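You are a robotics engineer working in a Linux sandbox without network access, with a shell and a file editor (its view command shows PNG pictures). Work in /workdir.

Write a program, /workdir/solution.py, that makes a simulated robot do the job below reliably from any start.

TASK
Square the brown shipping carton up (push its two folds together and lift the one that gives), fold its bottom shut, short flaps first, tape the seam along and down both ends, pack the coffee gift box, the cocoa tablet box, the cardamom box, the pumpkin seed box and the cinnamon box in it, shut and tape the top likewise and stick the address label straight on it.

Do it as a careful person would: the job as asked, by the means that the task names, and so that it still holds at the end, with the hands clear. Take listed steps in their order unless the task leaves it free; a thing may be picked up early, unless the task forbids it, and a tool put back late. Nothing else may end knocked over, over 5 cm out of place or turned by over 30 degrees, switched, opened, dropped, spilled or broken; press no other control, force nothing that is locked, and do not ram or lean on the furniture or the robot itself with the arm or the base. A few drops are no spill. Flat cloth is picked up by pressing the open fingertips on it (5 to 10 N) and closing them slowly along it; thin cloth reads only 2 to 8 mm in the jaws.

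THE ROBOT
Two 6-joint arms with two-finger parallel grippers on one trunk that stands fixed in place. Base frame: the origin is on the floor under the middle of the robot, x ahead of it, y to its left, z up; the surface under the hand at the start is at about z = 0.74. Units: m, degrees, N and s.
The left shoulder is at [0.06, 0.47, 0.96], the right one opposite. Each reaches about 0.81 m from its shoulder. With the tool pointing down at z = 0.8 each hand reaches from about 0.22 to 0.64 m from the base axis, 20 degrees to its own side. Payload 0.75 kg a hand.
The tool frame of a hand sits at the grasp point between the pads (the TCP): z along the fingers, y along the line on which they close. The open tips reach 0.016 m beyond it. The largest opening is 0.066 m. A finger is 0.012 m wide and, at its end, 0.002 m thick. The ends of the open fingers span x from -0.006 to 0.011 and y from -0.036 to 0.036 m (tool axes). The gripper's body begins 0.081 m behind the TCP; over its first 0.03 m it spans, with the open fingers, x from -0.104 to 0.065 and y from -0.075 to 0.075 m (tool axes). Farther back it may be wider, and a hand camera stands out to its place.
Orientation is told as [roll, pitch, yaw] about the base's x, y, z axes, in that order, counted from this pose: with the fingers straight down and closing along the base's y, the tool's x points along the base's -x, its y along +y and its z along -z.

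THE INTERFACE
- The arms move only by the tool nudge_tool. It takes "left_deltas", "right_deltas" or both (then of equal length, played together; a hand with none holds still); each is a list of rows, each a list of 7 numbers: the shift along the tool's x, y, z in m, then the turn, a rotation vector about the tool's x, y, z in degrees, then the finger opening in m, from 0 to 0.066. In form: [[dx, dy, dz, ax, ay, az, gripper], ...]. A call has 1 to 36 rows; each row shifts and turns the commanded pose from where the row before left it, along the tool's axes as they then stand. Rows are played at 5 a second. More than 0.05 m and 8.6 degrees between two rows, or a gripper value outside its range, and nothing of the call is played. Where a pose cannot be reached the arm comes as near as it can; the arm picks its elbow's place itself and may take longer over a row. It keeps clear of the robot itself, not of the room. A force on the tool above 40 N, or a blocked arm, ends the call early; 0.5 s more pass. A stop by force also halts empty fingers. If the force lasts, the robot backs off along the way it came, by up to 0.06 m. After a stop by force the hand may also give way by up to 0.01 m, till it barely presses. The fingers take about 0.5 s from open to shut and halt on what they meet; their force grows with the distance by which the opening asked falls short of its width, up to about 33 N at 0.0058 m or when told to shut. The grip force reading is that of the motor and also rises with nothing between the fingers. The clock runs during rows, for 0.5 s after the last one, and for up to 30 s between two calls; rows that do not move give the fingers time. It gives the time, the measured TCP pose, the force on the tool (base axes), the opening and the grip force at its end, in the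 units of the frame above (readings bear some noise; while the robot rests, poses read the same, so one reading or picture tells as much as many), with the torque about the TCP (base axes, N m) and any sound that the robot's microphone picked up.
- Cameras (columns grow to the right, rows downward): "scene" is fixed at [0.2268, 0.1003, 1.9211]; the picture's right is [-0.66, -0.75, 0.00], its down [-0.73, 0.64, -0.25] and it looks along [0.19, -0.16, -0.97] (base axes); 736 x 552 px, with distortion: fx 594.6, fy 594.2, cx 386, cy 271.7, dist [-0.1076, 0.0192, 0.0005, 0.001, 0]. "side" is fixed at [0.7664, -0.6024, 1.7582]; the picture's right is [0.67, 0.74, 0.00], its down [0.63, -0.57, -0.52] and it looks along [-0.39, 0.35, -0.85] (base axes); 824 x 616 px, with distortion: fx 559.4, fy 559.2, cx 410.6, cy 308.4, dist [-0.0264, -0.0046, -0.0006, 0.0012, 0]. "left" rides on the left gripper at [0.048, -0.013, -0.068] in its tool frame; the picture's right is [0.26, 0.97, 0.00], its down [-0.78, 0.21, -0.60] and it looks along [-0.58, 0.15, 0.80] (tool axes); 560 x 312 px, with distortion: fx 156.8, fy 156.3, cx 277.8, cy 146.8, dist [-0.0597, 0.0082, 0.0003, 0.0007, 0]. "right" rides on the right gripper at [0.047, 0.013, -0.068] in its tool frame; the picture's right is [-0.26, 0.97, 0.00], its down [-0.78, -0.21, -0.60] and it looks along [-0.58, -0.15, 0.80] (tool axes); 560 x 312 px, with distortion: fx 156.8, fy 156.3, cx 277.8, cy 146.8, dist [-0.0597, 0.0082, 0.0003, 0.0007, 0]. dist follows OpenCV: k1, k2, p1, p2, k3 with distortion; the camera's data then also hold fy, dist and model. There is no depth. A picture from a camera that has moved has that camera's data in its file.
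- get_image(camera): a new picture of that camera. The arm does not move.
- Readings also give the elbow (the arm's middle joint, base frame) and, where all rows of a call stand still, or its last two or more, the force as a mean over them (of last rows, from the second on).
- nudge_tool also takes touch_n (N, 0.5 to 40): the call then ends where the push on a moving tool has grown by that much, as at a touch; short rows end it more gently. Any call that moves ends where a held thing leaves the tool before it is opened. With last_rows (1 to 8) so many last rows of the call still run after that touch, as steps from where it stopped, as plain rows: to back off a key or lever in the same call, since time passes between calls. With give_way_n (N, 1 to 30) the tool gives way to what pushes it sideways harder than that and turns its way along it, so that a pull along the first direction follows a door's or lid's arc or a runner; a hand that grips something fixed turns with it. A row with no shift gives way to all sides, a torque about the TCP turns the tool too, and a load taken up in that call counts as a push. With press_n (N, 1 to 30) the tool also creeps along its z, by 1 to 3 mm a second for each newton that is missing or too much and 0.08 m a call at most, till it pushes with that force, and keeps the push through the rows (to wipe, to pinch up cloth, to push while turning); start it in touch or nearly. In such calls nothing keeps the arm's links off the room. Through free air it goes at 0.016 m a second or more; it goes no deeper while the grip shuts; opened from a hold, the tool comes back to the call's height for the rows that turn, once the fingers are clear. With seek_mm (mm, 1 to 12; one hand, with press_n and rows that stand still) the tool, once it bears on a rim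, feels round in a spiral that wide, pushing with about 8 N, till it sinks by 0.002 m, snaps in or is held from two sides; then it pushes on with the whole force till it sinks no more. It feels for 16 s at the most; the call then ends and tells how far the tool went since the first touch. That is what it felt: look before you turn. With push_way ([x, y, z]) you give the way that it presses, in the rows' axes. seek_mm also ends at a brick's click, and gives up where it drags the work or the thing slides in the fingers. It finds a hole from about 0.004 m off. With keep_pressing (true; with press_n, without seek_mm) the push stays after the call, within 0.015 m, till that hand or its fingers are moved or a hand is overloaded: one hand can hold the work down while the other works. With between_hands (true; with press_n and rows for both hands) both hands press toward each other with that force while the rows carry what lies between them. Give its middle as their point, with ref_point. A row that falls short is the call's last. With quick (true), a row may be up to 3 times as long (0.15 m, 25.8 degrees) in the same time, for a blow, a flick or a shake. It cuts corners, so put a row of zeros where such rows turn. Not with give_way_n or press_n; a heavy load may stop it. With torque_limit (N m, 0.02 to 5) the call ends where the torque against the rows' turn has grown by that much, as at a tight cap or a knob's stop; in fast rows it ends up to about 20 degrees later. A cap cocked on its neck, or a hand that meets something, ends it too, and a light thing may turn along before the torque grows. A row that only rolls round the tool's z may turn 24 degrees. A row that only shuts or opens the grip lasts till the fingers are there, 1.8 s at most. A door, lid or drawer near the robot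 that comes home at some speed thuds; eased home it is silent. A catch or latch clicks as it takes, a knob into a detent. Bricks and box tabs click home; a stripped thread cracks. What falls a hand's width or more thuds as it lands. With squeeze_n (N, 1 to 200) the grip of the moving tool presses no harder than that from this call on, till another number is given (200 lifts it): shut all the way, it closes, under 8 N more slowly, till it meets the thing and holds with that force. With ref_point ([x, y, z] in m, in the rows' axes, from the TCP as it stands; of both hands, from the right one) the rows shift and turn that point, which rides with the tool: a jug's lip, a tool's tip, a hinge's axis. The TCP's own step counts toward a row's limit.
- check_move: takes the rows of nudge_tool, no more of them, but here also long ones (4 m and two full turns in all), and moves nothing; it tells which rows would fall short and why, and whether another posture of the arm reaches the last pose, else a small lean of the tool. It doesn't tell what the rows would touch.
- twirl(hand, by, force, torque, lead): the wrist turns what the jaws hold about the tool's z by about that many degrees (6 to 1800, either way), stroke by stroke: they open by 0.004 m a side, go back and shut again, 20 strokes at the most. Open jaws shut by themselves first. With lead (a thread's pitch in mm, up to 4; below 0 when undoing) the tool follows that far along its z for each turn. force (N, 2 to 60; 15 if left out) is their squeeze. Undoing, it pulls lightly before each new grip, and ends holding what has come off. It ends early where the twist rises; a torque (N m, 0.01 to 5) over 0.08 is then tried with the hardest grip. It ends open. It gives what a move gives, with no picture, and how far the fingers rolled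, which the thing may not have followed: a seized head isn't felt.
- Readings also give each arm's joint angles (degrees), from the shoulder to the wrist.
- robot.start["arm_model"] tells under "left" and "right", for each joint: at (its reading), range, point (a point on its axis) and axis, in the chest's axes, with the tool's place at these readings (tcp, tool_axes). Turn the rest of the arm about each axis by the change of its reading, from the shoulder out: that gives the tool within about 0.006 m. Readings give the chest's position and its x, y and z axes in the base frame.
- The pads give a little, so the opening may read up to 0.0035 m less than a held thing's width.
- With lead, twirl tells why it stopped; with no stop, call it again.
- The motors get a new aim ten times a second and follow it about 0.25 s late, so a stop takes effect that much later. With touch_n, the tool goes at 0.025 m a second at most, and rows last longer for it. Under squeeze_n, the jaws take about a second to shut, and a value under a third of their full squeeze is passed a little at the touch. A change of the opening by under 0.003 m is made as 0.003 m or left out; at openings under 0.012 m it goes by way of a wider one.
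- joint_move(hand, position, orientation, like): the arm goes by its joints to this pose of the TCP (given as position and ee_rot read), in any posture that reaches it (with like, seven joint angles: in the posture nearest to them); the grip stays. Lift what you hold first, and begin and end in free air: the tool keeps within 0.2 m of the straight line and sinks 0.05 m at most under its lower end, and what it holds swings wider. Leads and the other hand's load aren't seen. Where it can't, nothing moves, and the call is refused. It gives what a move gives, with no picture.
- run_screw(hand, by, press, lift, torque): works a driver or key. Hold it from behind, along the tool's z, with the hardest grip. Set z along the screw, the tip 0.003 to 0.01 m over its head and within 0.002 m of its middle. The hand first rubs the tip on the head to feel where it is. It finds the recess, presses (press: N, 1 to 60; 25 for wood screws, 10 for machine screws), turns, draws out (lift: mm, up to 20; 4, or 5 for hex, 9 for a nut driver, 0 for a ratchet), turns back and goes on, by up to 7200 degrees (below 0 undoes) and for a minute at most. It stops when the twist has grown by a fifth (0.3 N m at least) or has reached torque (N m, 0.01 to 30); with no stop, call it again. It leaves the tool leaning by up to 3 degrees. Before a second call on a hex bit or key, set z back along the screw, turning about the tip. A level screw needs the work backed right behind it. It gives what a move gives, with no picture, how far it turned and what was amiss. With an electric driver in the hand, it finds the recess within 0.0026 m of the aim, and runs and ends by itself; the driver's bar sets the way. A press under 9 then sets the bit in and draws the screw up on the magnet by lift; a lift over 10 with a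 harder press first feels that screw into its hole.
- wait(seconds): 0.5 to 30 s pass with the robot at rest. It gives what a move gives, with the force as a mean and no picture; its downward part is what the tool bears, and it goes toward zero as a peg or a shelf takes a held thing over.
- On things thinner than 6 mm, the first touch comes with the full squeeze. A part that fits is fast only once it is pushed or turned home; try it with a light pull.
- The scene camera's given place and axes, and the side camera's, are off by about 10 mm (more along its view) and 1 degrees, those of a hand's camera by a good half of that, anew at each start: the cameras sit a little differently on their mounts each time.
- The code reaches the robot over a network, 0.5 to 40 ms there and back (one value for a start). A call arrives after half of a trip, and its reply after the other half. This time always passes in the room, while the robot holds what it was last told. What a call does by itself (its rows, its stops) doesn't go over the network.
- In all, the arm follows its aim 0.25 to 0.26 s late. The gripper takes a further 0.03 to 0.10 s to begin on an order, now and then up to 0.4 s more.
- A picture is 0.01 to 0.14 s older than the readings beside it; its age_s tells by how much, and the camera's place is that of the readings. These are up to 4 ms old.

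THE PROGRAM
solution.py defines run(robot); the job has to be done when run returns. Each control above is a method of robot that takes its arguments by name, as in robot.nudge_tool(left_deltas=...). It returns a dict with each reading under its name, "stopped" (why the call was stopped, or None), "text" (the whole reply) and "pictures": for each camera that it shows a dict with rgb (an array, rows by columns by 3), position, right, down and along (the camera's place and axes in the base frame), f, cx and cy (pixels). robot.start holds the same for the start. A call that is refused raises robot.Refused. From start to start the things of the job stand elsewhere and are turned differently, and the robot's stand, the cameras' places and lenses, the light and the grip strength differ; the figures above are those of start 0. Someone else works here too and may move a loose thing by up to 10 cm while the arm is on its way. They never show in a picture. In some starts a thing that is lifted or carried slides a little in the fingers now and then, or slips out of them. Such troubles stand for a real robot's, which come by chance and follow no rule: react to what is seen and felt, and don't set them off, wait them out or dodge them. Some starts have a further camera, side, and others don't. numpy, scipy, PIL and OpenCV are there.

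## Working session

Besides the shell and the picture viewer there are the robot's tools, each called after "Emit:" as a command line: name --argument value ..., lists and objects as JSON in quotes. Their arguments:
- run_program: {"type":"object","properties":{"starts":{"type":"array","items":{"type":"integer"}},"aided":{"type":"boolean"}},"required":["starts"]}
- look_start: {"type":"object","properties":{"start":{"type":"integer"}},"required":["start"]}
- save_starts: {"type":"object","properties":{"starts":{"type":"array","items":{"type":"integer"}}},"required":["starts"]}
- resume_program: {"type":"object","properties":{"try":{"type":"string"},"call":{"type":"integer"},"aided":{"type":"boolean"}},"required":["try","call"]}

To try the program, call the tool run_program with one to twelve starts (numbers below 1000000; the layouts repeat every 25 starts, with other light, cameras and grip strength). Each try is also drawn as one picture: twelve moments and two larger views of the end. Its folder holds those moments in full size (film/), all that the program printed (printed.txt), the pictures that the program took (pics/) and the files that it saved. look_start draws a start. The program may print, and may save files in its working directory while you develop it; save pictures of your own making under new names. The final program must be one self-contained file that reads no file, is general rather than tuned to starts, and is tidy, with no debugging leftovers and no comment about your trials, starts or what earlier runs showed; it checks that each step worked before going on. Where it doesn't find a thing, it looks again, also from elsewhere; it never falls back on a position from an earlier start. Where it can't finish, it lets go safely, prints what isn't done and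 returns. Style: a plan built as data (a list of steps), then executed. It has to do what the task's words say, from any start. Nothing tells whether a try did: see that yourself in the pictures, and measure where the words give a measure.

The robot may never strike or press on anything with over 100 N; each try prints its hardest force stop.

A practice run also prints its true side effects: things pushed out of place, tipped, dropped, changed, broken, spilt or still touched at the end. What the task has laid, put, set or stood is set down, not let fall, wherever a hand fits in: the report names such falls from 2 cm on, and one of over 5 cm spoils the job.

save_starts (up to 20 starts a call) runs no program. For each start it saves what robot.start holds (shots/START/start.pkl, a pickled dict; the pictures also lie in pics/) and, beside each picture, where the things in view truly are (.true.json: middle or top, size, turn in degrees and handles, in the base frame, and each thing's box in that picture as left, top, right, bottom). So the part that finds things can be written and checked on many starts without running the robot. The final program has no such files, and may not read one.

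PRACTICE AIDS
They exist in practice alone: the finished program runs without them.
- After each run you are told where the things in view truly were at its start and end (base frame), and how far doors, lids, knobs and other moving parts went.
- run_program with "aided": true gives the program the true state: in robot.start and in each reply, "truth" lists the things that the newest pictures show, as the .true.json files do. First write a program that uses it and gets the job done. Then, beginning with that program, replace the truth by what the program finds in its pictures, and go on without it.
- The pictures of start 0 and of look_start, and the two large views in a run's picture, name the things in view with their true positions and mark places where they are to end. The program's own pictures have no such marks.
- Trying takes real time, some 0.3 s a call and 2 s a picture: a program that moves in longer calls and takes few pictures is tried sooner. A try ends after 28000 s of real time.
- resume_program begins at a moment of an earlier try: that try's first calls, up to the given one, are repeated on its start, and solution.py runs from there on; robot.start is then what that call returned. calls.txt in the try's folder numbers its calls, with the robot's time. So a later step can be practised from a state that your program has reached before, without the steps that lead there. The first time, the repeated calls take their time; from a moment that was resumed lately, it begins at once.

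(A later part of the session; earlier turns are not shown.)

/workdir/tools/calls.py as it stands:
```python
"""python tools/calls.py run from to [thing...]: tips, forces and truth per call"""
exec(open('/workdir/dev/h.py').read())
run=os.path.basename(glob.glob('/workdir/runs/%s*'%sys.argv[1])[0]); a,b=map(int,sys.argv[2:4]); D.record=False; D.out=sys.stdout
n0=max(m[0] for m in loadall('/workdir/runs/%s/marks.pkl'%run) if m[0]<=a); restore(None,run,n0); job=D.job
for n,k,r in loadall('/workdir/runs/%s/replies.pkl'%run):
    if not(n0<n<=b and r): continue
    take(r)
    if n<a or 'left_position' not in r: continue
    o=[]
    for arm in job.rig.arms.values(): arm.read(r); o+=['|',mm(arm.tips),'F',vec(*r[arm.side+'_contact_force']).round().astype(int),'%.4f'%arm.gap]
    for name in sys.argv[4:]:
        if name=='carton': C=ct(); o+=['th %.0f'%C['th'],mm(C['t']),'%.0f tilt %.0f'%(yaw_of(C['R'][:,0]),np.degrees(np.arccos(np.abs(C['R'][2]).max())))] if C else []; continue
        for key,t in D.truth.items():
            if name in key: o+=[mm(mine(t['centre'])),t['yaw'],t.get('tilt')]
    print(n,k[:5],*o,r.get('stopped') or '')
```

View /workdir/runs/111_start3/film.png

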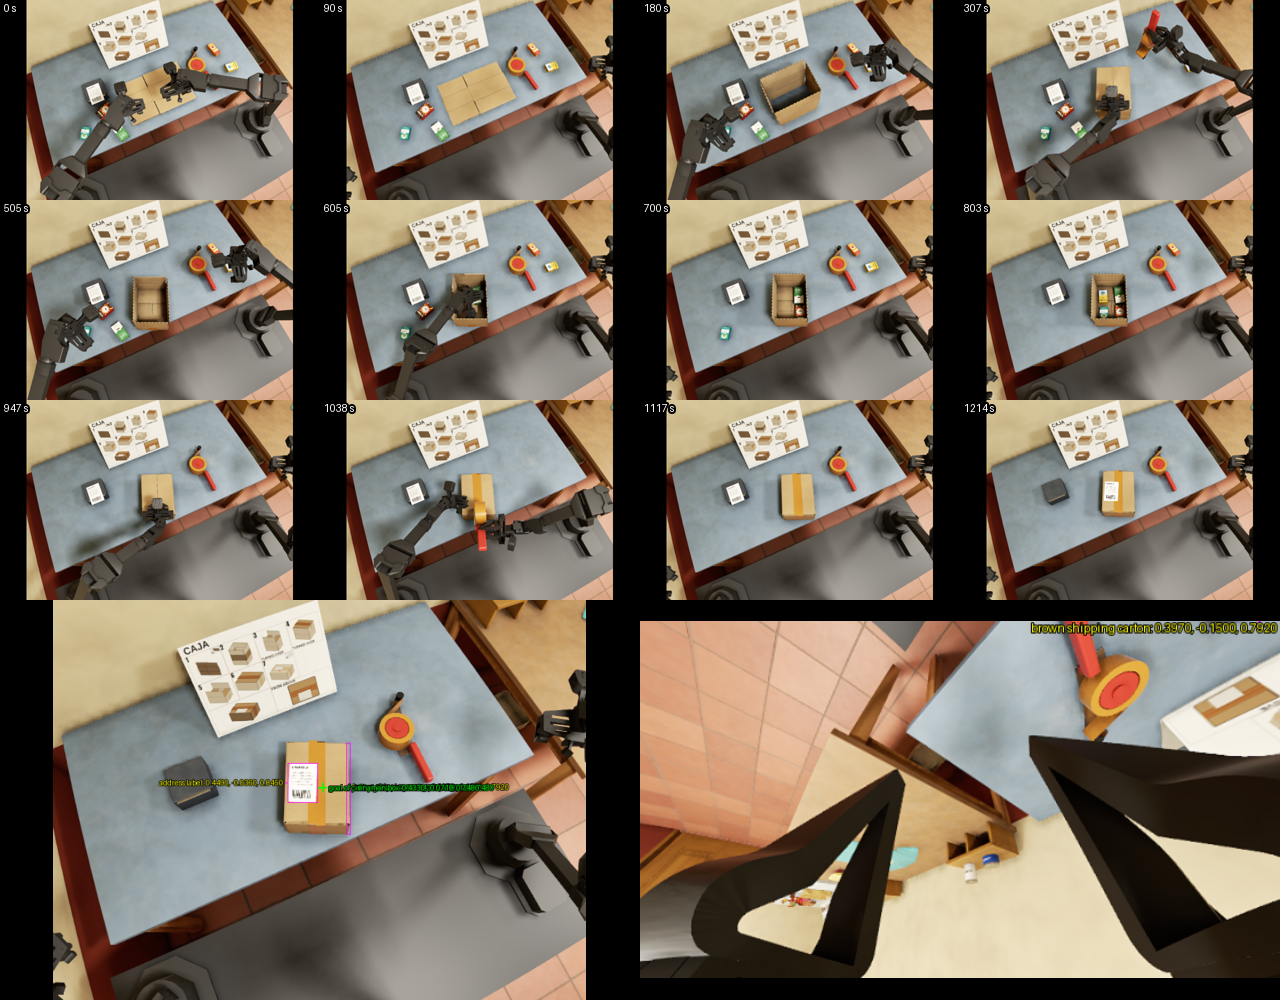

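Emit:
run_program --starts '[9,10,11,12,14,15]' --aided true

```text
start 9: the program ran to its end; ended at 1137 s after 482 calls; force stops 0; side effects: none; picture: runs/112_start9/film.png
truly, at the start (base frame, m): coffee gift box middle [0.457, 0.217, 0.76], turned -97.0 degrees; brown shipping carton inside top [0.451, 0.034, 0.828], turned -86.0 degrees; cocoa tablet box middle [0.35, 0.36, 0.758], turned -121.0 degrees; cardamom box middle [0.465, 0.361, 0.755], turned -113.0 degrees; pumpkin seed box middle [0.416, -0.477, 0.756], turned 152.0 degrees; cinnamon box middle [0.621, -0.513, 0.754], turned -39.0 degrees; address label middle [0.582, 0.353, 0.815], turned -72.0 degrees; brown shipping carton back bottom flap middle [0.413, -0.138, 0.752], turned to 0.0 degrees (shut 90.0, open 0.0); brown shipping carton right bottom flap middle [0.419, -0.173, 0.745], turned to -0.0 degrees (shut 90.0, open 0.0); brown shipping carton left bottom flap middle [0.404, 0.066, 0.749], turned to 0.0 degrees (shut 90.0, open 0.0); brown shipping carton front bottom flap middle [0.402, 0.031, 0.742], turned to 0.0 degrees (shut 90.0, open 0.0); brown shipping carton back wall middle [0.507, -0.132, 0.752], turned to 178.0 degrees (shut 90.0, open 0.0); brown shipping carton left wall middle [0.494, 0.072, 0.749], turned to 2.0 degrees (shut 90.0, open 0.0); brown shipping carton right wall middle [0.509, -0.168, 0.745], turned to 2.0 degrees (shut 90.0, open 0.0); brown shipping carton left top flap middle [0.584, 0.078, 0.749], turned to 0.0 degrees (shut 90.0, open 0.0); brown shipping carton back top flap middle [0.6, -0.127, 0.752], turned to 0.0 degrees (shut 90.0, open 0.0)
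truly, at the end (base frame, m): brown shipping carton middle [0.393, -0.143, 0.792], turned 158.0 degrees; coffee gift box middle [0.459, -0.134, 0.767], turned -109.0 degrees; brown shipping carton inside top [0.426, -0.062, 0.748], turned 158.0 degrees; cardamom box middle [0.4, -0.009, 0.762], turned -111.0 degrees; pumpkin seed box middle [0.492, -0.046, 0.763], turned -111.0 degrees; cinnamon box middle [0.487, -0.046, 0.793], turned -111.0 degrees; address label middle [0.446, -0.03, 0.845], turned -112.0 degrees
truly, parts that move: brown shipping carton back bottom flap turns from 90 (shut) to 0 (open) degrees: 0 at the start, -6.7 to 90.3 on the way, 90 at the end; brown shipping carton right bottom flap turns from 90 (shut) to 0 (open) degrees: -0 at the start, -0.6 to 172 on the way, 89.8 at the end; brown shipping carton left bottom flap turns from 90 (shut) to 0 (open) degrees: 0 at the start, -0.3 to 172 on the way, 89.7 at the end; brown shipping carton front bottom flap turns from 90 (shut) to 0 (open) degrees: 0 at the start, -1 to 90.3 on the way, 90 at the end; brown shipping carton back wall turns from 90 (shut) to 0 (open) degrees: 178 at the start, 45 to 178 on the way, 87.9 at the end; brown shipping carton left wall turns from 90 (shut) to 0 (open) degrees: 2 at the start, 2 to 135 on the way, 92 at the end; brown shipping carton right wall turns from 90 (shut) to 0 (open) degrees: 2 at the start, 2 to 135 on the way, 92 at the end; brown shipping carton left top flap turns from 90 (shut) to 0 (open) degrees: 0 at the start, -1.4 to 105.9 on the way, 90 at the end

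start 10: the program ran to its end; ended at 1131 s after 465 calls; force stops 0; side effects: none; picture: runs/112_start10/film.png
truly, at the start (base frame, m): coffee gift box middle [0.365, 0.181, 0.76], turned -94.0 degrees; brown shipping carton inside top [0.425, 0.015, 0.828], turned -90.0 degrees; cocoa tablet box middle [0.34, 0.333, 0.758], turned -121.0 degrees; cardamom box middle [0.456, 0.371, 0.755], turned -172.0 degrees; pumpkin seed box middle [0.327, -0.562, 0.756], turned -43.0 degrees; cinnamon box middle [0.535, -0.588, 0.754], turned 99.0 degrees; address label middle [0.58, 0.26, 0.815], turned -90.0 degrees; brown shipping carton back bottom flap middle [0.376, -0.155, 0.752], turned to 0.0 degrees (shut 90.0, open 0.0); brown shipping carton right bottom flap middle [0.38, -0.19, 0.745], turned to -0.0 degrees (shut 90.0, open 0.0); brown shipping carton back wall middle [0.47, -0.155, 0.752], turned to 178.0 degrees (shut 90.0, open 0.0); brown shipping carton left bottom flap middle [0.38, 0.05, 0.749], turned to 0.0 degrees (shut 90.0, open 0.0); brown shipping carton right wall middle [0.47, -0.19, 0.745], turned to 2.0 degrees (shut 90.0, open 0.0); brown shipping carton front bottom flap middle [0.376, 0.015, 0.742], turned to 0.0 degrees (shut 90.0, open 0.0); brown shipping carton left wall middle [0.47, 0.05, 0.749], turned to 2.0 degrees (shut 90.0, open 0.0); brown shipping carton back top flap middle [0.564, -0.155, 0.752], turned to 0.0 degrees (shut 90.0, open 0.0); brown shipping carton right top flap middle [0.56, -0.19, 0.745], turned to -0.0 degrees (shut 90.0, open 0.0)
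truly, at the end (base frame, m): brown shipping carton middle [0.398, -0.138, 0.792], turned 156.0 degrees; coffee gift box middle [0.475, -0.125, 0.767], turned 68.0 degrees; brown shipping carton inside top [0.433, -0.058, 0.748], turned 156.0 degrees; cocoa tablet box middle [0.367, -0.074, 0.765], turned -115.0 degrees; pumpkin seed box middle [0.502, -0.037, 0.763], turned 66.0 degrees; cinnamon box middle [0.499, -0.049, 0.793], turned 68.0 degrees; address label middle [0.452, -0.023, 0.845], turned -114.0 degrees
truly, parts that move: brown shipping carton back bottom flap turns from 90 (shut) to 0 (open) degrees: 0 at the start, -7.3 to 90.4 on the way, 90 at the end; brown shipping carton right bottom flap turns from 90 (shut) to 0 (open) degrees: -0 at the start, -0.4 to 172 on the way, 89.7 at the end; brown shipping carton back wall turns from 90 (shut) to 0 (open) degrees: 178 at the start, 45 to 178 on the way, 88 at the end; brown shipping carton left bottom flap turns from 90 (shut) to 0 (open) degrees: 0 at the start, -0.9 to 172 on the way, 89.7 at the end; brown shipping carton right wall turns from 90 (shut) to 0 (open) degrees: 2 at the start, 2 to 135 on the way, 92 at the end; brown shipping carton front bottom flap turns from 90 (shut) to 0 (open) degrees: 0 at the start, -1.4 to 90.3 on the way, 90 at the end; brown shipping carton left wall turns from 90 (shut) to 0 (open) degrees: 2 at the start, 2 to 135 on the way, 92 at the end; brown shipping carton back top flap turns from 90 (shut) to 0 (open) degrees: 0 at the start, -1.4 to 90.3 on the way, 90.1 at the end

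start 11: the program ran to its end; ended at 213 s after 87 calls; force stops 0; side effects: enc carton is still touched; enc carton front bottom is still touched; picture: runs/112_start11/film.png
truly, at the start (base frame, m): coffee gift box middle [0.41, 0.563, 0.76], turned 61.0 degrees; brown shipping carton inside top [0.303, 0.176, 0.828], turned -88.0 degrees; cocoa tablet box middle [0.394, 0.373, 0.758], turned -125.0 degrees; cardamom box middle [0.296, 0.504, 0.755], turned -51.0 degrees; pumpkin seed box middle [0.347, -0.315, 0.756], turned 26.0 degrees; cinnamon box middle [0.487, -0.362, 0.754], turned -65.0 degrees; address label middle [0.62, 0.387, 0.815], turned -88.0 degrees; brown shipping carton left wall middle [0.346, 0.212, 0.749], turned to 2.0 degrees (shut 90.0, open 0.0); brown shipping carton left top flap middle [0.436, 0.216, 0.749], turned to 0.0 degrees (shut 90.0, open 0.0); brown shipping carton left bottom flap middle [0.256, 0.209, 0.749], turned to 0.0 degrees (shut 90.0, open 0.0); brown shipping carton front top flap middle [0.441, 0.181, 0.742], turned to 0.0 degrees (shut 90.0, open 0.0); brown shipping carton front bottom flap middle [0.254, 0.174, 0.742], turned to 0.0 degrees (shut 90.0, open 0.0); label feeder middle [0.646, 0.388, 0.777], turned -88.0 degrees; red tape gun middle [0.458, -0.19, 0.769], turned 0.0 degrees
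truly, at the end (base frame, m): brown shipping carton middle [0.22, -0.018, 0.812], turned -79.0 degrees; coffee gift box middle [0.41, 0.563, 0.76], turned 61.0 degrees; brown shipping carton inside top [0.221, -0.028, 0.909], turned -79.0 degrees; cocoa tablet box middle [0.394, 0.373, 0.758], turned -125.0 degrees; cardamom box middle [0.296, 0.504, 0.755], turned -51.0 degrees; pumpkin seed box middle [0.347, -0.315, 0.756], turned 26.0 degrees; cinnamon box middle [0.487, -0.362, 0.754], turned -65.0 degrees; address label middle [0.62, 0.387, 0.815], turned -88.0 degrees; brown shipping carton right bottom flap middle [0.201, -0.226, 0.873], turned to -0.1 degrees (shut 90.0, open 0.0); brown shipping carton back bottom flap middle [0.212, -0.178, 0.927], turned to -4.7 degrees (shut 90.0, open 0.0)
truly, parts that move: brown shipping carton left wall turns from 90 (shut) to 0 (open) degrees: 2 at the start, 2 to 100.3 on the way, 32.8 at the end; brown shipping carton left top flap turns from 90 (shut) to 0 (open) degrees: 0 at the start, -1 to 0 on the way, -0.9 at the end; brown shipping carton left bottom flap turns from 90 (shut) to 0 (open) degrees: 0 at the start, 0 to 0 on the way, 0 at the end; brown shipping carton front top flap turns from 90 (shut) to 0 (open) degrees: 0 at the start, 0 to 0.5 on the way, 0.5 at the end; brown shipping carton front bottom flap turns from 90 (shut) to 0 (open) degrees: 0 at the start, 0 to 0.1 on the way, 0 at the end; brown shipping carton back top flap turns from 90 (shut) to 0 (open) degrees: 0 at the start, -9.5 to 0 on the way, -0.6 at the end; brown shipping carton right top flap turns from 90 (shut) to 0 (open) degrees: -0 at the start, -0 to 1.5 on the way, 1.4 at the end; brown shipping carton back wall turns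 from 90 (shut) to 0 (open) degrees: 178 at the start, 79.7 to 178 on the way, 147.2 at the end
Trouble: the carton does not look as it should
Trouble: the carton does not look as it should
Trouble: the carton does not look as it should

start 12: the program ran to its end; ended at 1125 s after 469 calls; force stops 0; side effects: none; picture: runs/112_start12/film.png
truly, at the start (base frame, m): coffee gift box middle [0.357, 0.344, 0.76], turned 16.0 degrees; brown shipping carton inside top [0.425, 0.165, 0.828], turned -90.0 degrees; cocoa tablet box middle [0.371, 0.611, 0.758], turned 53.0 degrees; cardamom box middle [0.412, 0.487, 0.755], turned -128.0 degrees; pumpkin seed box middle [0.323, -0.393, 0.756], turned -79.0 degrees; cinnamon box middle [0.589, -0.378, 0.754], turned -156.0 degrees; address label middle [0.58, 0.41, 0.815], turned -90.0 degrees; brown shipping carton back bottom flap middle [0.376, -0.005, 0.752], turned to 0.0 degrees (shut 90.0, open 0.0); brown shipping carton right bottom flap middle [0.38, -0.04, 0.745], turned to -0.0 degrees (shut 90.0, open 0.0); brown shipping carton back wall middle [0.47, -0.005, 0.752], turned to 178.0 degrees (shut 90.0, open 0.0); brown shipping carton right wall middle [0.47, -0.04, 0.745], turned to 2.0 degrees (shut 90.0, open 0.0); brown shipping carton front bottom flap middle [0.376, 0.165, 0.742], turned to 0.0 degrees (shut 90.0, open 0.0); brown shipping carton back top flap middle [0.564, -0.005, 0.752], turned to 0.0 degrees (shut 90.0, open 0.0); brown shipping carton right top flap middle [0.56, -0.04, 0.745], turned to -0.0 degrees (shut 90.0, open 0.0); brown shipping carton left bottom flap middle [0.38, 0.2, 0.749], turned to 0.0 degrees (shut 90.0, open 0.0); red tape gun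 middle [0.479, -0.228, 0.769], turned 5.0 degrees
truly, at the end (base frame, m): brown shipping carton middle [0.38, -0.11, 0.792], turned 156.0 degrees; coffee gift box middle [0.448, -0.096, 0.767], turned -115.0 degrees; brown shipping carton inside top [0.416, -0.031, 0.748], turned 156.0 degrees; cocoa tablet box middle [0.348, -0.049, 0.765], turned 63.0 degrees; cardamom box middle [0.399, 0.022, 0.762], turned -114.0 degrees; pumpkin seed box middle [0.484, -0.013, 0.763], turned 65.0 degrees; cinnamon box middle [0.483, -0.023, 0.793], turned -115.0 degrees; address label middle [0.434, 0.006, 0.845], turned -114.0 degrees
truly, parts that move: brown shipping carton back bottom flap turns from 90 (shut) to 0 (open) degrees: 0 at the start, -7.8 to 90.4 on the way, 90 at the end; brown shipping carton right bottom flap turns from 90 (shut) to 0 (open) degrees: -0 at the start, -0.3 to 172 on the way, 89.7 at the end; brown shipping carton back wall turns from 90 (shut) to 0 (open) degrees: 178 at the start, 45 to 178 on the way, 88 at the end; brown shipping carton right wall turns from 90 (shut) to 0 (open) degrees: 2 at the start, 2 to 135 on the way, 92 at the end; brown shipping carton front bottom flap turns from 90 (shut) to 0 (open) degrees: 0 at the start, -0.1 to 90.3 on the way, 90 at the end; brown shipping carton back top flap turns from 90 (shut) to 0 (open) degrees: 0 at the start, -0.7 to 90.3 on the way, 90.3 at the end; brown shipping carton right top flap turns from 90 (shut) to 0 (open) degrees: -0 at the start, -0 to 110.1 on the way, 90 at the end; brown shipping carton left bottom flap turns from 90 (shut) to 0 (open) degrees: 0 at the start, -1.8 to 172 on the way, 89.7 at the end

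start 14: the program ran to its end; ended at 1150 s after 469 calls; force stops 0; side effects: none; picture: runs/112_start14/film.png
truly, at the start (base frame, m): coffee gift box middle [0.348, 0.309, 0.76], turned -66.0 degrees; brown shipping carton inside top [0.425, 0.065, 0.828], turned -90.0 degrees; cocoa tablet box middle [0.344, 0.411, 0.758], turned 107.0 degrees; cardamom box middle [0.481, 0.485, 0.755], turned -56.0 degrees; pumpkin seed box middle [0.365, -0.539, 0.756], turned 101.0 degrees; cinnamon box middle [0.563, -0.525, 0.754], turned -74.0 degrees; address label middle [0.58, 0.31, 0.815], turned -90.0 degrees; brown shipping carton back bottom flap middle [0.376, -0.105, 0.752], turned to 0.0 degrees (shut 90.0, open 0.0); brown shipping carton right bottom flap middle [0.38, -0.14, 0.745], turned to -0.0 degrees (shut 90.0, open 0.0); brown shipping carton back wall middle [0.47, -0.105, 0.752], turned to 178.0 degrees (shut 90.0, open 0.0); brown shipping carton right wall middle [0.47, -0.14, 0.745], turned to 2.0 degrees (shut 90.0, open 0.0); brown shipping carton front bottom flap middle [0.376, 0.065, 0.742], turned to 0.0 degrees (shut 90.0, open 0.0); brown shipping carton left bottom flap middle [0.38, 0.1, 0.749], turned to 0.0 degrees (shut 90.0, open 0.0); brown shipping carton back top flap middle [0.564, -0.105, 0.752], turned to 0.0 degrees (shut 90.0, open 0.0); brown shipping carton left wall middle [0.47, 0.1, 0.749], turned to 2.0 degrees (shut 90.0, open 0.0); label feeder middle [0.606, 0.31, 0.777], turned -90.0 degrees
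truly, at the end (base frame, m): brown shipping carton middle [0.378, -0.129, 0.792], turned 157.0 degrees; coffee gift box middle [0.451, -0.119, 0.767], turned 68.0 degrees; brown shipping carton inside top [0.413, -0.049, 0.748], turned 157.0 degrees; cocoa tablet box middle [0.35, -0.069, 0.765], turned 67.0 degrees; pumpkin seed box middle [0.491, -0.033, 0.763], turned -112.0 degrees; cinnamon box middle [0.479, -0.038, 0.793], turned -112.0 degrees; address label middle [0.433, -0.016, 0.845], turned -113.0 degrees
truly, parts that move: brown shipping carton back bottom flap turns from 90 (shut) to 0 (open) degrees: 0 at the start, -5.1 to 90.3 on the way, 90 at the end; brown shipping carton right bottom flap turns from 90 (shut) to 0 (open) degrees: -0 at the start, -0.7 to 172 on the way, 89.7 at the end; brown shipping carton back wall turns from 90 (shut) to 0 (open) degrees: 178 at the start, 45 to 178 on the way, 88.1 at the end; brown shipping carton right wall turns from 90 (shut) to 0 (open) degrees: 2 at the start, 2 to 135 on the way, 91.9 at the end; brown shipping carton front bottom flap turns from 90 (shut) to 0 (open) degrees: 0 at the start, -1.8 to 90.4 on the way, 90 at the end; brown shipping carton left bottom flap turns from 90 (shut) to 0 (open) degrees: 0 at the start, -0.7 to 172 on the way, 89.7 at the end; brown shipping carton back top flap turns from 90 (shut) to 0 (open) degrees: 0 at the start, -1.6 to 90.3 on the way, 90.3 at the end; brown shipping carton left wall turns from 90 (shut) to 0 (open) degrees: 2 at the start, 2 to 135 on the way, 91.9 at the end

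start 15: the program ran to its end; ended at 1141 s after 475 calls; force stops 0; side effects: none; picture: runs/112_start15/film.png
truly, at the start (base frame, m): brown shipping carton middle [0.47, 0.115, 0.742], turned -90.0 degrees; coffee gift box middle [0.365, 0.305, 0.76], turned -90.0 degrees; brown shipping carton inside top [0.425, 0.115, 0.828], turned -90.0 degrees; cocoa tablet box middle [0.421, 0.382, 0.758], turned 91.0 degrees; cardamom box middle [0.312, 0.538, 0.755], turned 78.0 degrees; pumpkin seed box middle [0.354, -0.439, 0.756], turned -13.0 degrees; cinnamon box middle [0.477, -0.503, 0.754], turned 84.0 degrees; address label middle [0.58, 0.36, 0.815], turned -90.0 degrees; brown shipping carton left bottom flap middle [0.38, 0.15, 0.749], turned to 0.0 degrees (shut 90.0, open 0.0); brown shipping carton front bottom flap middle [0.376, 0.115, 0.742], turned to 0.0 degrees (shut 90.0, open 0.0); brown shipping carton left wall middle [0.47, 0.15, 0.749], turned to 2.0 degrees (shut 90.0, open 0.0); brown shipping carton back bottom flap middle [0.376, -0.055, 0.752], turned to 0.0 degrees (shut 90.0, open 0.0); brown shipping carton left top flap middle [0.56, 0.15, 0.749], turned to 0.0 degrees (shut 90.0, open 0.0); brown shipping carton back wall middle [0.47, -0.055, 0.752], turned to 178.0 degrees (shut 90.0, open 0.0); brown shipping carton front top flap middle [0.564, 0.115, 0.742], turned to 0.0 degrees (shut 90.0, open 0.0); label feeder middle [0.606, 0.36, 0.777], turned -90.0 degrees
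truly, at the end (base frame, m): brown shipping carton middle [0.38, -0.117, 0.792], turned 159.0 degrees; coffee gift box middle [0.453, -0.103, 0.767], turned 75.0 degrees; brown shipping carton inside top [0.411, -0.036, 0.748], turned 159.0 degrees; cocoa tablet box middle [0.343, -0.057, 0.765], turned 69.0 degrees; cardamom box middle [0.384, 0.02, 0.762], turned 71.0 degrees; pumpkin seed box middle [0.474, -0.014, 0.763], turned 71.0 degrees; cinnamon box middle [0.476, -0.019, 0.793], turned -110.0 degrees; address label middle [0.428, 0.001, 0.845], turned -109.0 degrees
truly, parts that move: brown shipping carton left bottom flap turns from 90 (shut) to 0 (open) degrees: 0 at the start, -0.9 to 172 on the way, 89.7 at the end; brown shipping carton front bottom flap turns from 90 (shut) to 0 (open) degrees: 0 at the start, -1.4 to 90.3 on the way, 90 at the end; brown shipping carton left wall turns from 90 (shut) to 0 (open) degrees: 2 at the start, 2 to 135 on the way, 92 at the end; brown shipping carton back bottom flap turns from 90 (shut) to 0 (open) degrees: 0 at the start, -4.7 to 90.4 on the way, 90 at the end; brown shipping carton left top flap turns from 90 (shut) to 0 (open) degrees: 0 at the start, -1.3 to 105.7 on the way, 90 at the end; brown shipping carton back wall turns from 90 (shut) to 0 (open) degrees: 178 at the start, 45 to 178 on the way, 88 at the end; brown shipping carton front top flap turns from 90 (shut) to 0 (open) degrees: 0 at the start, -6.4 to 90.3 on the way, 90.1 at the end; brown shipping carton back top flap turns from 90 (shut) to 0 (open) degrees: 0 at the start, -1.2 to 90.3 on the way, 90.3 at the end
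```

```bash
cd /workdir; python tools/brief.py 112 8 | cut -c1-600
```

```text
== 112_start9
   label 0.95 [-5 38] -0.35; The carton is done | last rub_label
== 112_start10
   tape_near_end:SND 406 snap rip; label 0.95 [-1 41] -0.27; The carton is done | last rub_label
== 112_start11
  @ stand_carton_up 47
     done 3s 47 th=32 o [428 165 742] yaw=2.9 roll=90 lag [-3 2 1] [-1 1 -1]
     pinch 0.0026 50 th=23 o [462 182 794] yaw=3.1 tilt=24 roll=66 bb=-8 lag [-2 2 5] [1 -1 -10]
     hang [310 -10 0] 51 th=40 c [329 -8 900] yaw=105.1 tilt=14 roll=14 bb=-16 bt=-6 lag [-2 2 6] [1 -1 10]
     up 0.025 52 th=40 c [327 -7 899] yaw=105.3 tilt=13 roll=13 bb=-15 bt=-10 lag [-2 2 6] [1 1 22]
      seen 58 [174 -101] [84 33 1 -1 2 -1] err [-46 -88] yaw 68.9 th 0.6 match 0.40 0.00 0.07
      seen 58 [187 -114] [103 45 -5 1 -2 0] err [-33 -101] yaw 87.8 th 11.6 match 0.33 0.00 0.06
      seen 58 [363 -7] [-34 36 0 0 0 0] err [143 7] yaw -49.2 th 3.2 match 0.01 0.03 0.20
     TROUBLE 58 stand_carton_up the carton does not look as it should
     at 58 th=33 o [220 -13 812] yaw=14.9 tilt=27 roll=64 bb=-5 lag [-2 2 6] [0 -4 -2]
  @ review 65
     PRINT Trouble: the carton does not look as it should
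     done 0s 65 th=33 o [220 -14 812] yaw=14.9 tilt=27 roll=64 bb=-5 lag [-2 -1 2] [-4 -2 0]
      seen 69 [243 0] [19 26 0 0 0 0] err [22 14] yaw 4.2 th -7.0 match 0.08 0.03 0.27
      seen 69 [242 -11] [17 32 0 0 0 0] err [21 2] yaw 2.5 th -1.1 match 0.08 0.16 0.30
      seen 69 [240 -13] [18 32 0 0 0 0] err [19 1] yaw 2.7 th -0.4 match 0.07 0.16 0.31
     TROUBLE 69 review the carton does not look as it should
     at 69 th=33 o [221 -13 812] yaw=14.9 tilt=27 roll=64 bb=-5 lag [-3 3 1] [0 -2 -2]
  @ review 76
     PRINT Trouble: the carton does not look as it should
     done 0s 76 th=33 o [221 -14 812] yaw=15.0 tilt=27 roll=64 bb=-5 lag [-5 -1 1] [-3 -2 -1]
      seen 80 [243 0] [19 26 0 0 0 0] err [22 13] yaw 4.3 th -6.7 match 0.09 0.04 0.28
      seen 80 [240 -13] [18 33 0 0 0 0] err [19 1] yaw 3.0 th -0.2 match 0.08 0.17 0.28
      seen 80 [240 -13] [18 33 0 0 0 0] err [19 0] yaw 3.0 th 0.0 match 0.08 0.17 0.29
     TROUBLE 80 review the carton does not look as it should
     at 80 th=33 o [221 -13 812] yaw=15.0 tilt=27 roll=64 bb=-5 lag [-3 4 0] [1 -3 -1]
    | last let_go
== 112_start12
   label 0.95 [1 41] 0.68; The carton is done | last rub_label
== 112_start14
   tape_near_end:SND 406 snap rip; label 0.95 [-2 39] 0.19; The carton is done | last rub_label
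== 112_start15
   tape_near_end:SND 410 snap rip; take_label:REACH 436; label 0.95 [-1 41] 1.57; The carton is done | last rub_label
```

```bash
cd /workdir; ls; ls runs | tail -15; wc -l src/*.py; python tools/calls.py 112_start11 44 56 carton gun
```

```text
dev
pics
runs
shots
solution.py
src
start0
tmp
tools
106_start1
107_start1
108_start5
109_start5
110_start5
111_start24
111_start3
111_start6
111_start8
112_start10
112_start11
112_start12
112_start14
112_start15
112_start9
  154 src/a_geometry.py
  339 src/b_motion.py
  281 src/c_sight.py
  164 src/d_things.py
  160 src/e_job.py
  167 src/f_square.py
  124 src/g_fold.py
  231 src/h_tape.py
  173 src/i_pack.py
   98 src/j_label.py
  105 src/z_plan.py
 1996 total
44 nudge | [ 287  312 1075] F [ 0  0 -7] 0.0659 | [ 289 -349 1073] F [8 3 3] 0.0659 th 32 [428 165 742] 3 tilt 0 [ 461 -183  769] 0.0 0 
48 nudge | [ 288  311 1078] F [ 3 -2 -2] 0.0659 | [302  42 862] F [ 1 -1  3] 0.0659 th 32 [428 165 742] 3 tilt 0 [ 461 -183  769] 0.0 0 
49 nudge | [ 288  311 1078] F [ 2 -1 -1] 0.0659 | [306  40 860] F [-1 -1  5] 0.0659 th 32 [428 165 742] 3 tilt 0 [ 461 -183  769] 0.0 0 
50 nudge | [ 288  312 1079] F [ 2 -2  0] 0.0659 | [401  77 905] F [ 1  2 -6] 0.0026 th 23 [462 182 794] 3 tilt 24 [ 461 -183  769] 0.0 0 
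51 nudge | [ 288  312 1080] F [ 2 -2  0] 0.0659 | [ 368    1 1014] F [-10  -7   2] 0.0029 th 40 [260  40 882] -4 tilt 14 [ 461 -183  769] 0.0 0 
52 nudge | [ 288  312 1080] F [ 3 -2  0] 0.0659 | [ 369    4 1011] F [ 8  9 23] 0.0027 th 40 [258  40 882] -9 tilt 13 [ 461 -183  769] 0.0 0 
53 nudge | [ 288  312 1080] F [ 1 -2  0] 0.0659 | [372  -1 987] F [0 0 2] 0.0298 th 41 [267  40 886] -15 tilt 12 [ 461 -183  769] 0.0 0 
54 nudge | [ 288  312 1080] F [ 2 -1  0] 0.0659 | [ 392  -44 1054] F [ 2  3 -4] 0.0298 th 43 [262  29 883] -6 tilt 13 [ 461 -183  769] 0.0 0 
55 nudge | [ 288  312 1080] F [ 1 -1  0] 0.0659 | [ 290 -354 1072] F [7 5 3] 0.0658 th 33 [220 -13 812] 15 tilt 27 [ 461 -183  769] 0.0 0 
```

```bash
cd /workdir; cat src/f_square.py
```

```text
# --------------------------------------------------------------------------- squaring the carton up

AJAR = 15  # so far the lying carton stays open, at least, once its creases have given


def at_flat(site, way, y, z, lean, x=0):
    """The left fingertips (way 1) or the right ones, so far to their own side of the lying carton and over the table."""
    axes = rot_z(site.yaw)
    return tips_at(site.centre + axes @ vec(x - 0.015, way * y, TABLE + z), axes @ aim(vec(0, -way * sin(lean), -cos(lean)), x=way * Y), 0.04)


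def make_room(job):
    """Slide the flat carton away from a thing that leaves the fingers no room beside its folds."""
    rig, start = job.rig, job.site

    def beside(out):
        return at_flat(start, 1, LENGTH / 2 + out, 0, 7), at_flat(start, -1, LENGTH / 2 + WIDTH + out, 0, 7)

    def pressing(site, z):
        return at_flat(site, 1, 0.06, z, 5), at_flat(site, -1, 0.16, z, 5)

    hands = np.vstack([hand_at(pose) for pose in beside(-0.01)])
    if start.level != LYING or start.opening > 5 or clearance(hands, job.obstacles(job.loose))[0] > -0.007:
        return
    end = job.room_for(start, *beside(0.017), 0)
    rig.swing(PARKED, PARKED)
    rig.swing(*pressing(start, 0.12))
    rig.move(*pressing(start, 0.03))
    rig.settle()
    beyond = end._replace(centre=end.centre + 0.008 * unit(end.centre - start.centre + 1e-9))
    rig.follow([pressing(start, -0.002), pressing(beyond, -0.002), pressing(end, 0.03)], step=0.005)
    rig.back_off(0.12)
    job.inspect(Carton(end, wall_doubt=0))
    angles('slid to %s' % mm(end.centre))


def open_carton(job):
    """Push the folds of the flat carton together and lift the right one, so that the creases give."""
    rig, (origin, yaw, level, opening) = job.rig, job.site
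    if level != LYING or opening > AJAR:
        return
    axes, hand, ajar = rot_z(yaw), partial(at_flat, job.site), opening if opening > 5 else 0
    shift = np.clip(origin[1] + 0.06, 0.02, 0.15)  # lets both hands reach when the walls stand
    outward = max(0.335 - (origin + axes @ vec(-0.1, -0.076, 0))[0], 0)  # leaves room for a hand at the near flaps

    def at_folds(out, left_z, right_z, lean=5, angle=ajar):
        return (hand(1, LENGTH / 2 + out, left_z, lean),
                hand(-1, LENGTH / 2 + WIDTH * cos(angle) + out, right_z + WIDTH * sin(angle), lean))

    def opened(angle, x, slack=0):
        slid, share = shift * ramp(angle, 30, 90), ramp(angle, 35, 85)
        return (hand(1, LENGTH / 2 - 0.06 * share * cos(angle) + slack - slid, 0.06 * share * sin(angle), 15 + 23 * share, x),
                hand(-1, LENGTH / 2 + WIDTH * cos(angle) + 0.002 + slid, WIDTH * sin(angle) - 0.02 * share, 15 + 13 * share, x))

    def squeezed(angle, force):
        """Fingers at the table bear on it, or they would ride up over the folds."""
        left, right = at_folds(0.001, 0, 0.001, 15, max(angle, ajar))
        push = force * unit(right.p - left.p)
        return rig.left.pushing(left, push - 2.5 * Z), rig.right.pushing(right, -push - (0 if angle else 1.5) * Z)

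    rig.swing(PARKED, PARKED)
    rig.swing(*at_folds(-0.01, 0.12, 0.12))
    rig.move(*at_folds(-0.005, 0.03, 0.035))
    rig.settle()
    rig.follow([at_folds(0, 0.018, 0.022), at_folds(0.017, 0.015, 0.018), at_folds(0.017, -0.001, -0.002)], step=0.005)
    rig.move(*squeezed(0, 6), step=0.005)
    for force in (21, 27, 32):
        rig.move(*squeezed(0, force), step=0.005, rest=2)
        forces('push')
        apart = norm(rig.left.tips - rig.right.tips)
        require(ajar or apart > LENGTH + WIDTH - 0.012, "the fingers have slipped over the carton's folds")
        rig.follow([squeezed(8, force), squeezed(16, force), squeezed(23, 0.7 * force)], step=0.003)
        forces('lift')
        if ajar or norm(rig.left.tips - rig.right.tips) < apart - 0.0035 or DRY:
            break
        rig.move(*squeezed(0, 8), step=0.005)
    else:
        raise Trouble("the carton's creases do not give")
    rig.follow([opened(angle, outward * ramp(angle, 35, 85)) for angle in (30, 40, 50, 60, 70, 80, 86)], step=0.008)
    forces('wide'); angles('wide')
    rig.follow([opened(angle, outward, 0.02) for angle in (76, 65, 50, 35)], step=0.012)
    rig.back_off(0.15)
    job.inspect(*(Carton(Site(origin + outward * axes[:, 0], yaw, LYING, angle), wall_doubt=12) for angle in (24, 6)))
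    require(job.site.opening > AJAR, "the carton has stayed flat")


def holds_flap(arm):
    return 0.001 < arm.gap < 0.006


def stand_carton_up(job):
    """Take the carton by its upper bottom flap and stand it on its top flaps."""
    rig, (centre, yaw, level, opening) = job.rig, job.site
    if level != LYING:
        return
    origin, axes = centre + TABLE * Z, rot_z(yaw)
    site = Site(vec(0.39, -0.06, 0), 105, ON_FLAPS, 45)
    edge, grip = (LONG_HINGE + FLAP) * X, vec(-0.101, -0.095, SHEET + WIDTH * sin(opening))

    def raised(angle, pitch, gap=0):
        return Pose(origin + axes @ (edge + rot_y(angle) @ (grip - edge)), axes @ rot_y(pitch) @ aim(heading(32), y=-Z), gap)

    def carried(angle, lift):
        """The flap gives under the carton's weight, so the fingers turn ahead of it."""
        pose, share = raised(angle, angle + 7), ramp(angle, 24, 80)
        foot, turn = origin + axes @ edge, site.yaw - 90 - yaw
        shift = flat(site.at(grip[1] + WIDTH * cos(opening), WIDTH / 2, 0) - foot - rot_z(turn) @ (raised(90, 90).p - foot))
        return Pose(foot + shift * share + rot_z(turn * share) @ (pose.p - foot) + lift * Z, rot_z(turn * share) @ pose.R, 0)

    site, ready = job.room_for(site, right=carried(90, 0.02), margin=0.035), backed(raised(0, 45, OPEN), 0.06)
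    rig.swing(right=[shifted(ready, 0.08 * Z), ready])
    rig.settle("right")
    rig.move(right=[raised(0, 45, OPEN), raised(8, 40, 0.05), raised(16, 34, 0.03), raised(24, 32)], step=0.012, rest=4)
    angles('pinch %.4f'%rig.right.gap)
    require(holds_flap(rig.right), "the flap is not between the fingers")
    rig.move(right=[carried(55, 0.02), carried(72, 0.04), carried(90, 0.04)], step=0.015, turn=4, rest=3, by_joints=True)
    angles('hang %s'%mm(site.centre))
    hanging = rig.right.lag[2]
    for lift in np.arange(0.025, -0.011, -0.007):
        rig.move(right=carried(90, lift), step=0.007, rest=0)
        if rig.right.lag[2] > hanging + 0.006:
            break
    angles('up %.3f'%lift)
    rig.grip(right=0.03)
    rig.move(right=backed(rig.right.goal, 0.09))
    job.inspect(*(Carton(site._replace(opening=angle), wall_doubt=8) for angle in (30, 45)), Carton(job.site))
    require(job.site.level == ON_FLAPS, "the carton does not stand")


def pinching_short_flaps(site, up, gap):
    return [Pose(site.at(way * LENGTH / 2, way * 0.01, up), aim(site.across * sin(tilt) - Z * cos(tilt), x=-site.across), gap)
            for way, tilt in ((1, 12), (-1, 18))]


def pinch_flaps(rig, pinching):
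    """Bring both hands down over two standing flaps and close them."""
    rig.swing(*(backed(pose, 0.07) for pose in pinching(0.113, 0.04)))
    rig.settle()
    rig.move(*pinching(0.113, 0.04), step=0.012)
    rig.grip(left=0, right=0)
    require(all(map(holds_flap, rig.arms.values())), "a flap is not between the fingers")


def set_down(rig, pinching):
    rig.move(*pinching(0.106, 0), step=0.005)
    rig.grip(left=0.03, right=0.03)
    rig.back_off(0.07)


def square_carton(job):
    """Hold the carton by its short flaps and bend it past square, as it springs back."""
    rig = job.rig
    if abs(job.site.opening - 90) < 12:
        return
    pinch_flaps(rig, partial(pinching_short_flaps, job.site))
    square = job.room_for(Site(vec(0.41, -0.015, 0), 92, ON_FLAPS))
    past = job.room_for(Site(square.centre, 88, ON_FLAPS, 143))
    stages = [vec(*site.centre, site.yaw, site.opening) for site in (job.site, square, past, square)]
    for one, other in zip(stages, stages[1:]):
        rig.follow([pinching_short_flaps(Site(v[:3], v[3], ON_FLAPS, v[4]), 0.128, 0) for v in np.linspace(one, other, 5)],
                   step=0.012, turn=5)
        angles('stage')
    set_down(rig, partial(pinching_short_flaps, square))
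    job.inspect(*(Carton(square._replace(opening=angle), wall_doubt=8) for angle in (87, 70)))
    require(abs(job.site.opening - 90) < 12, "the carton is not square")
```

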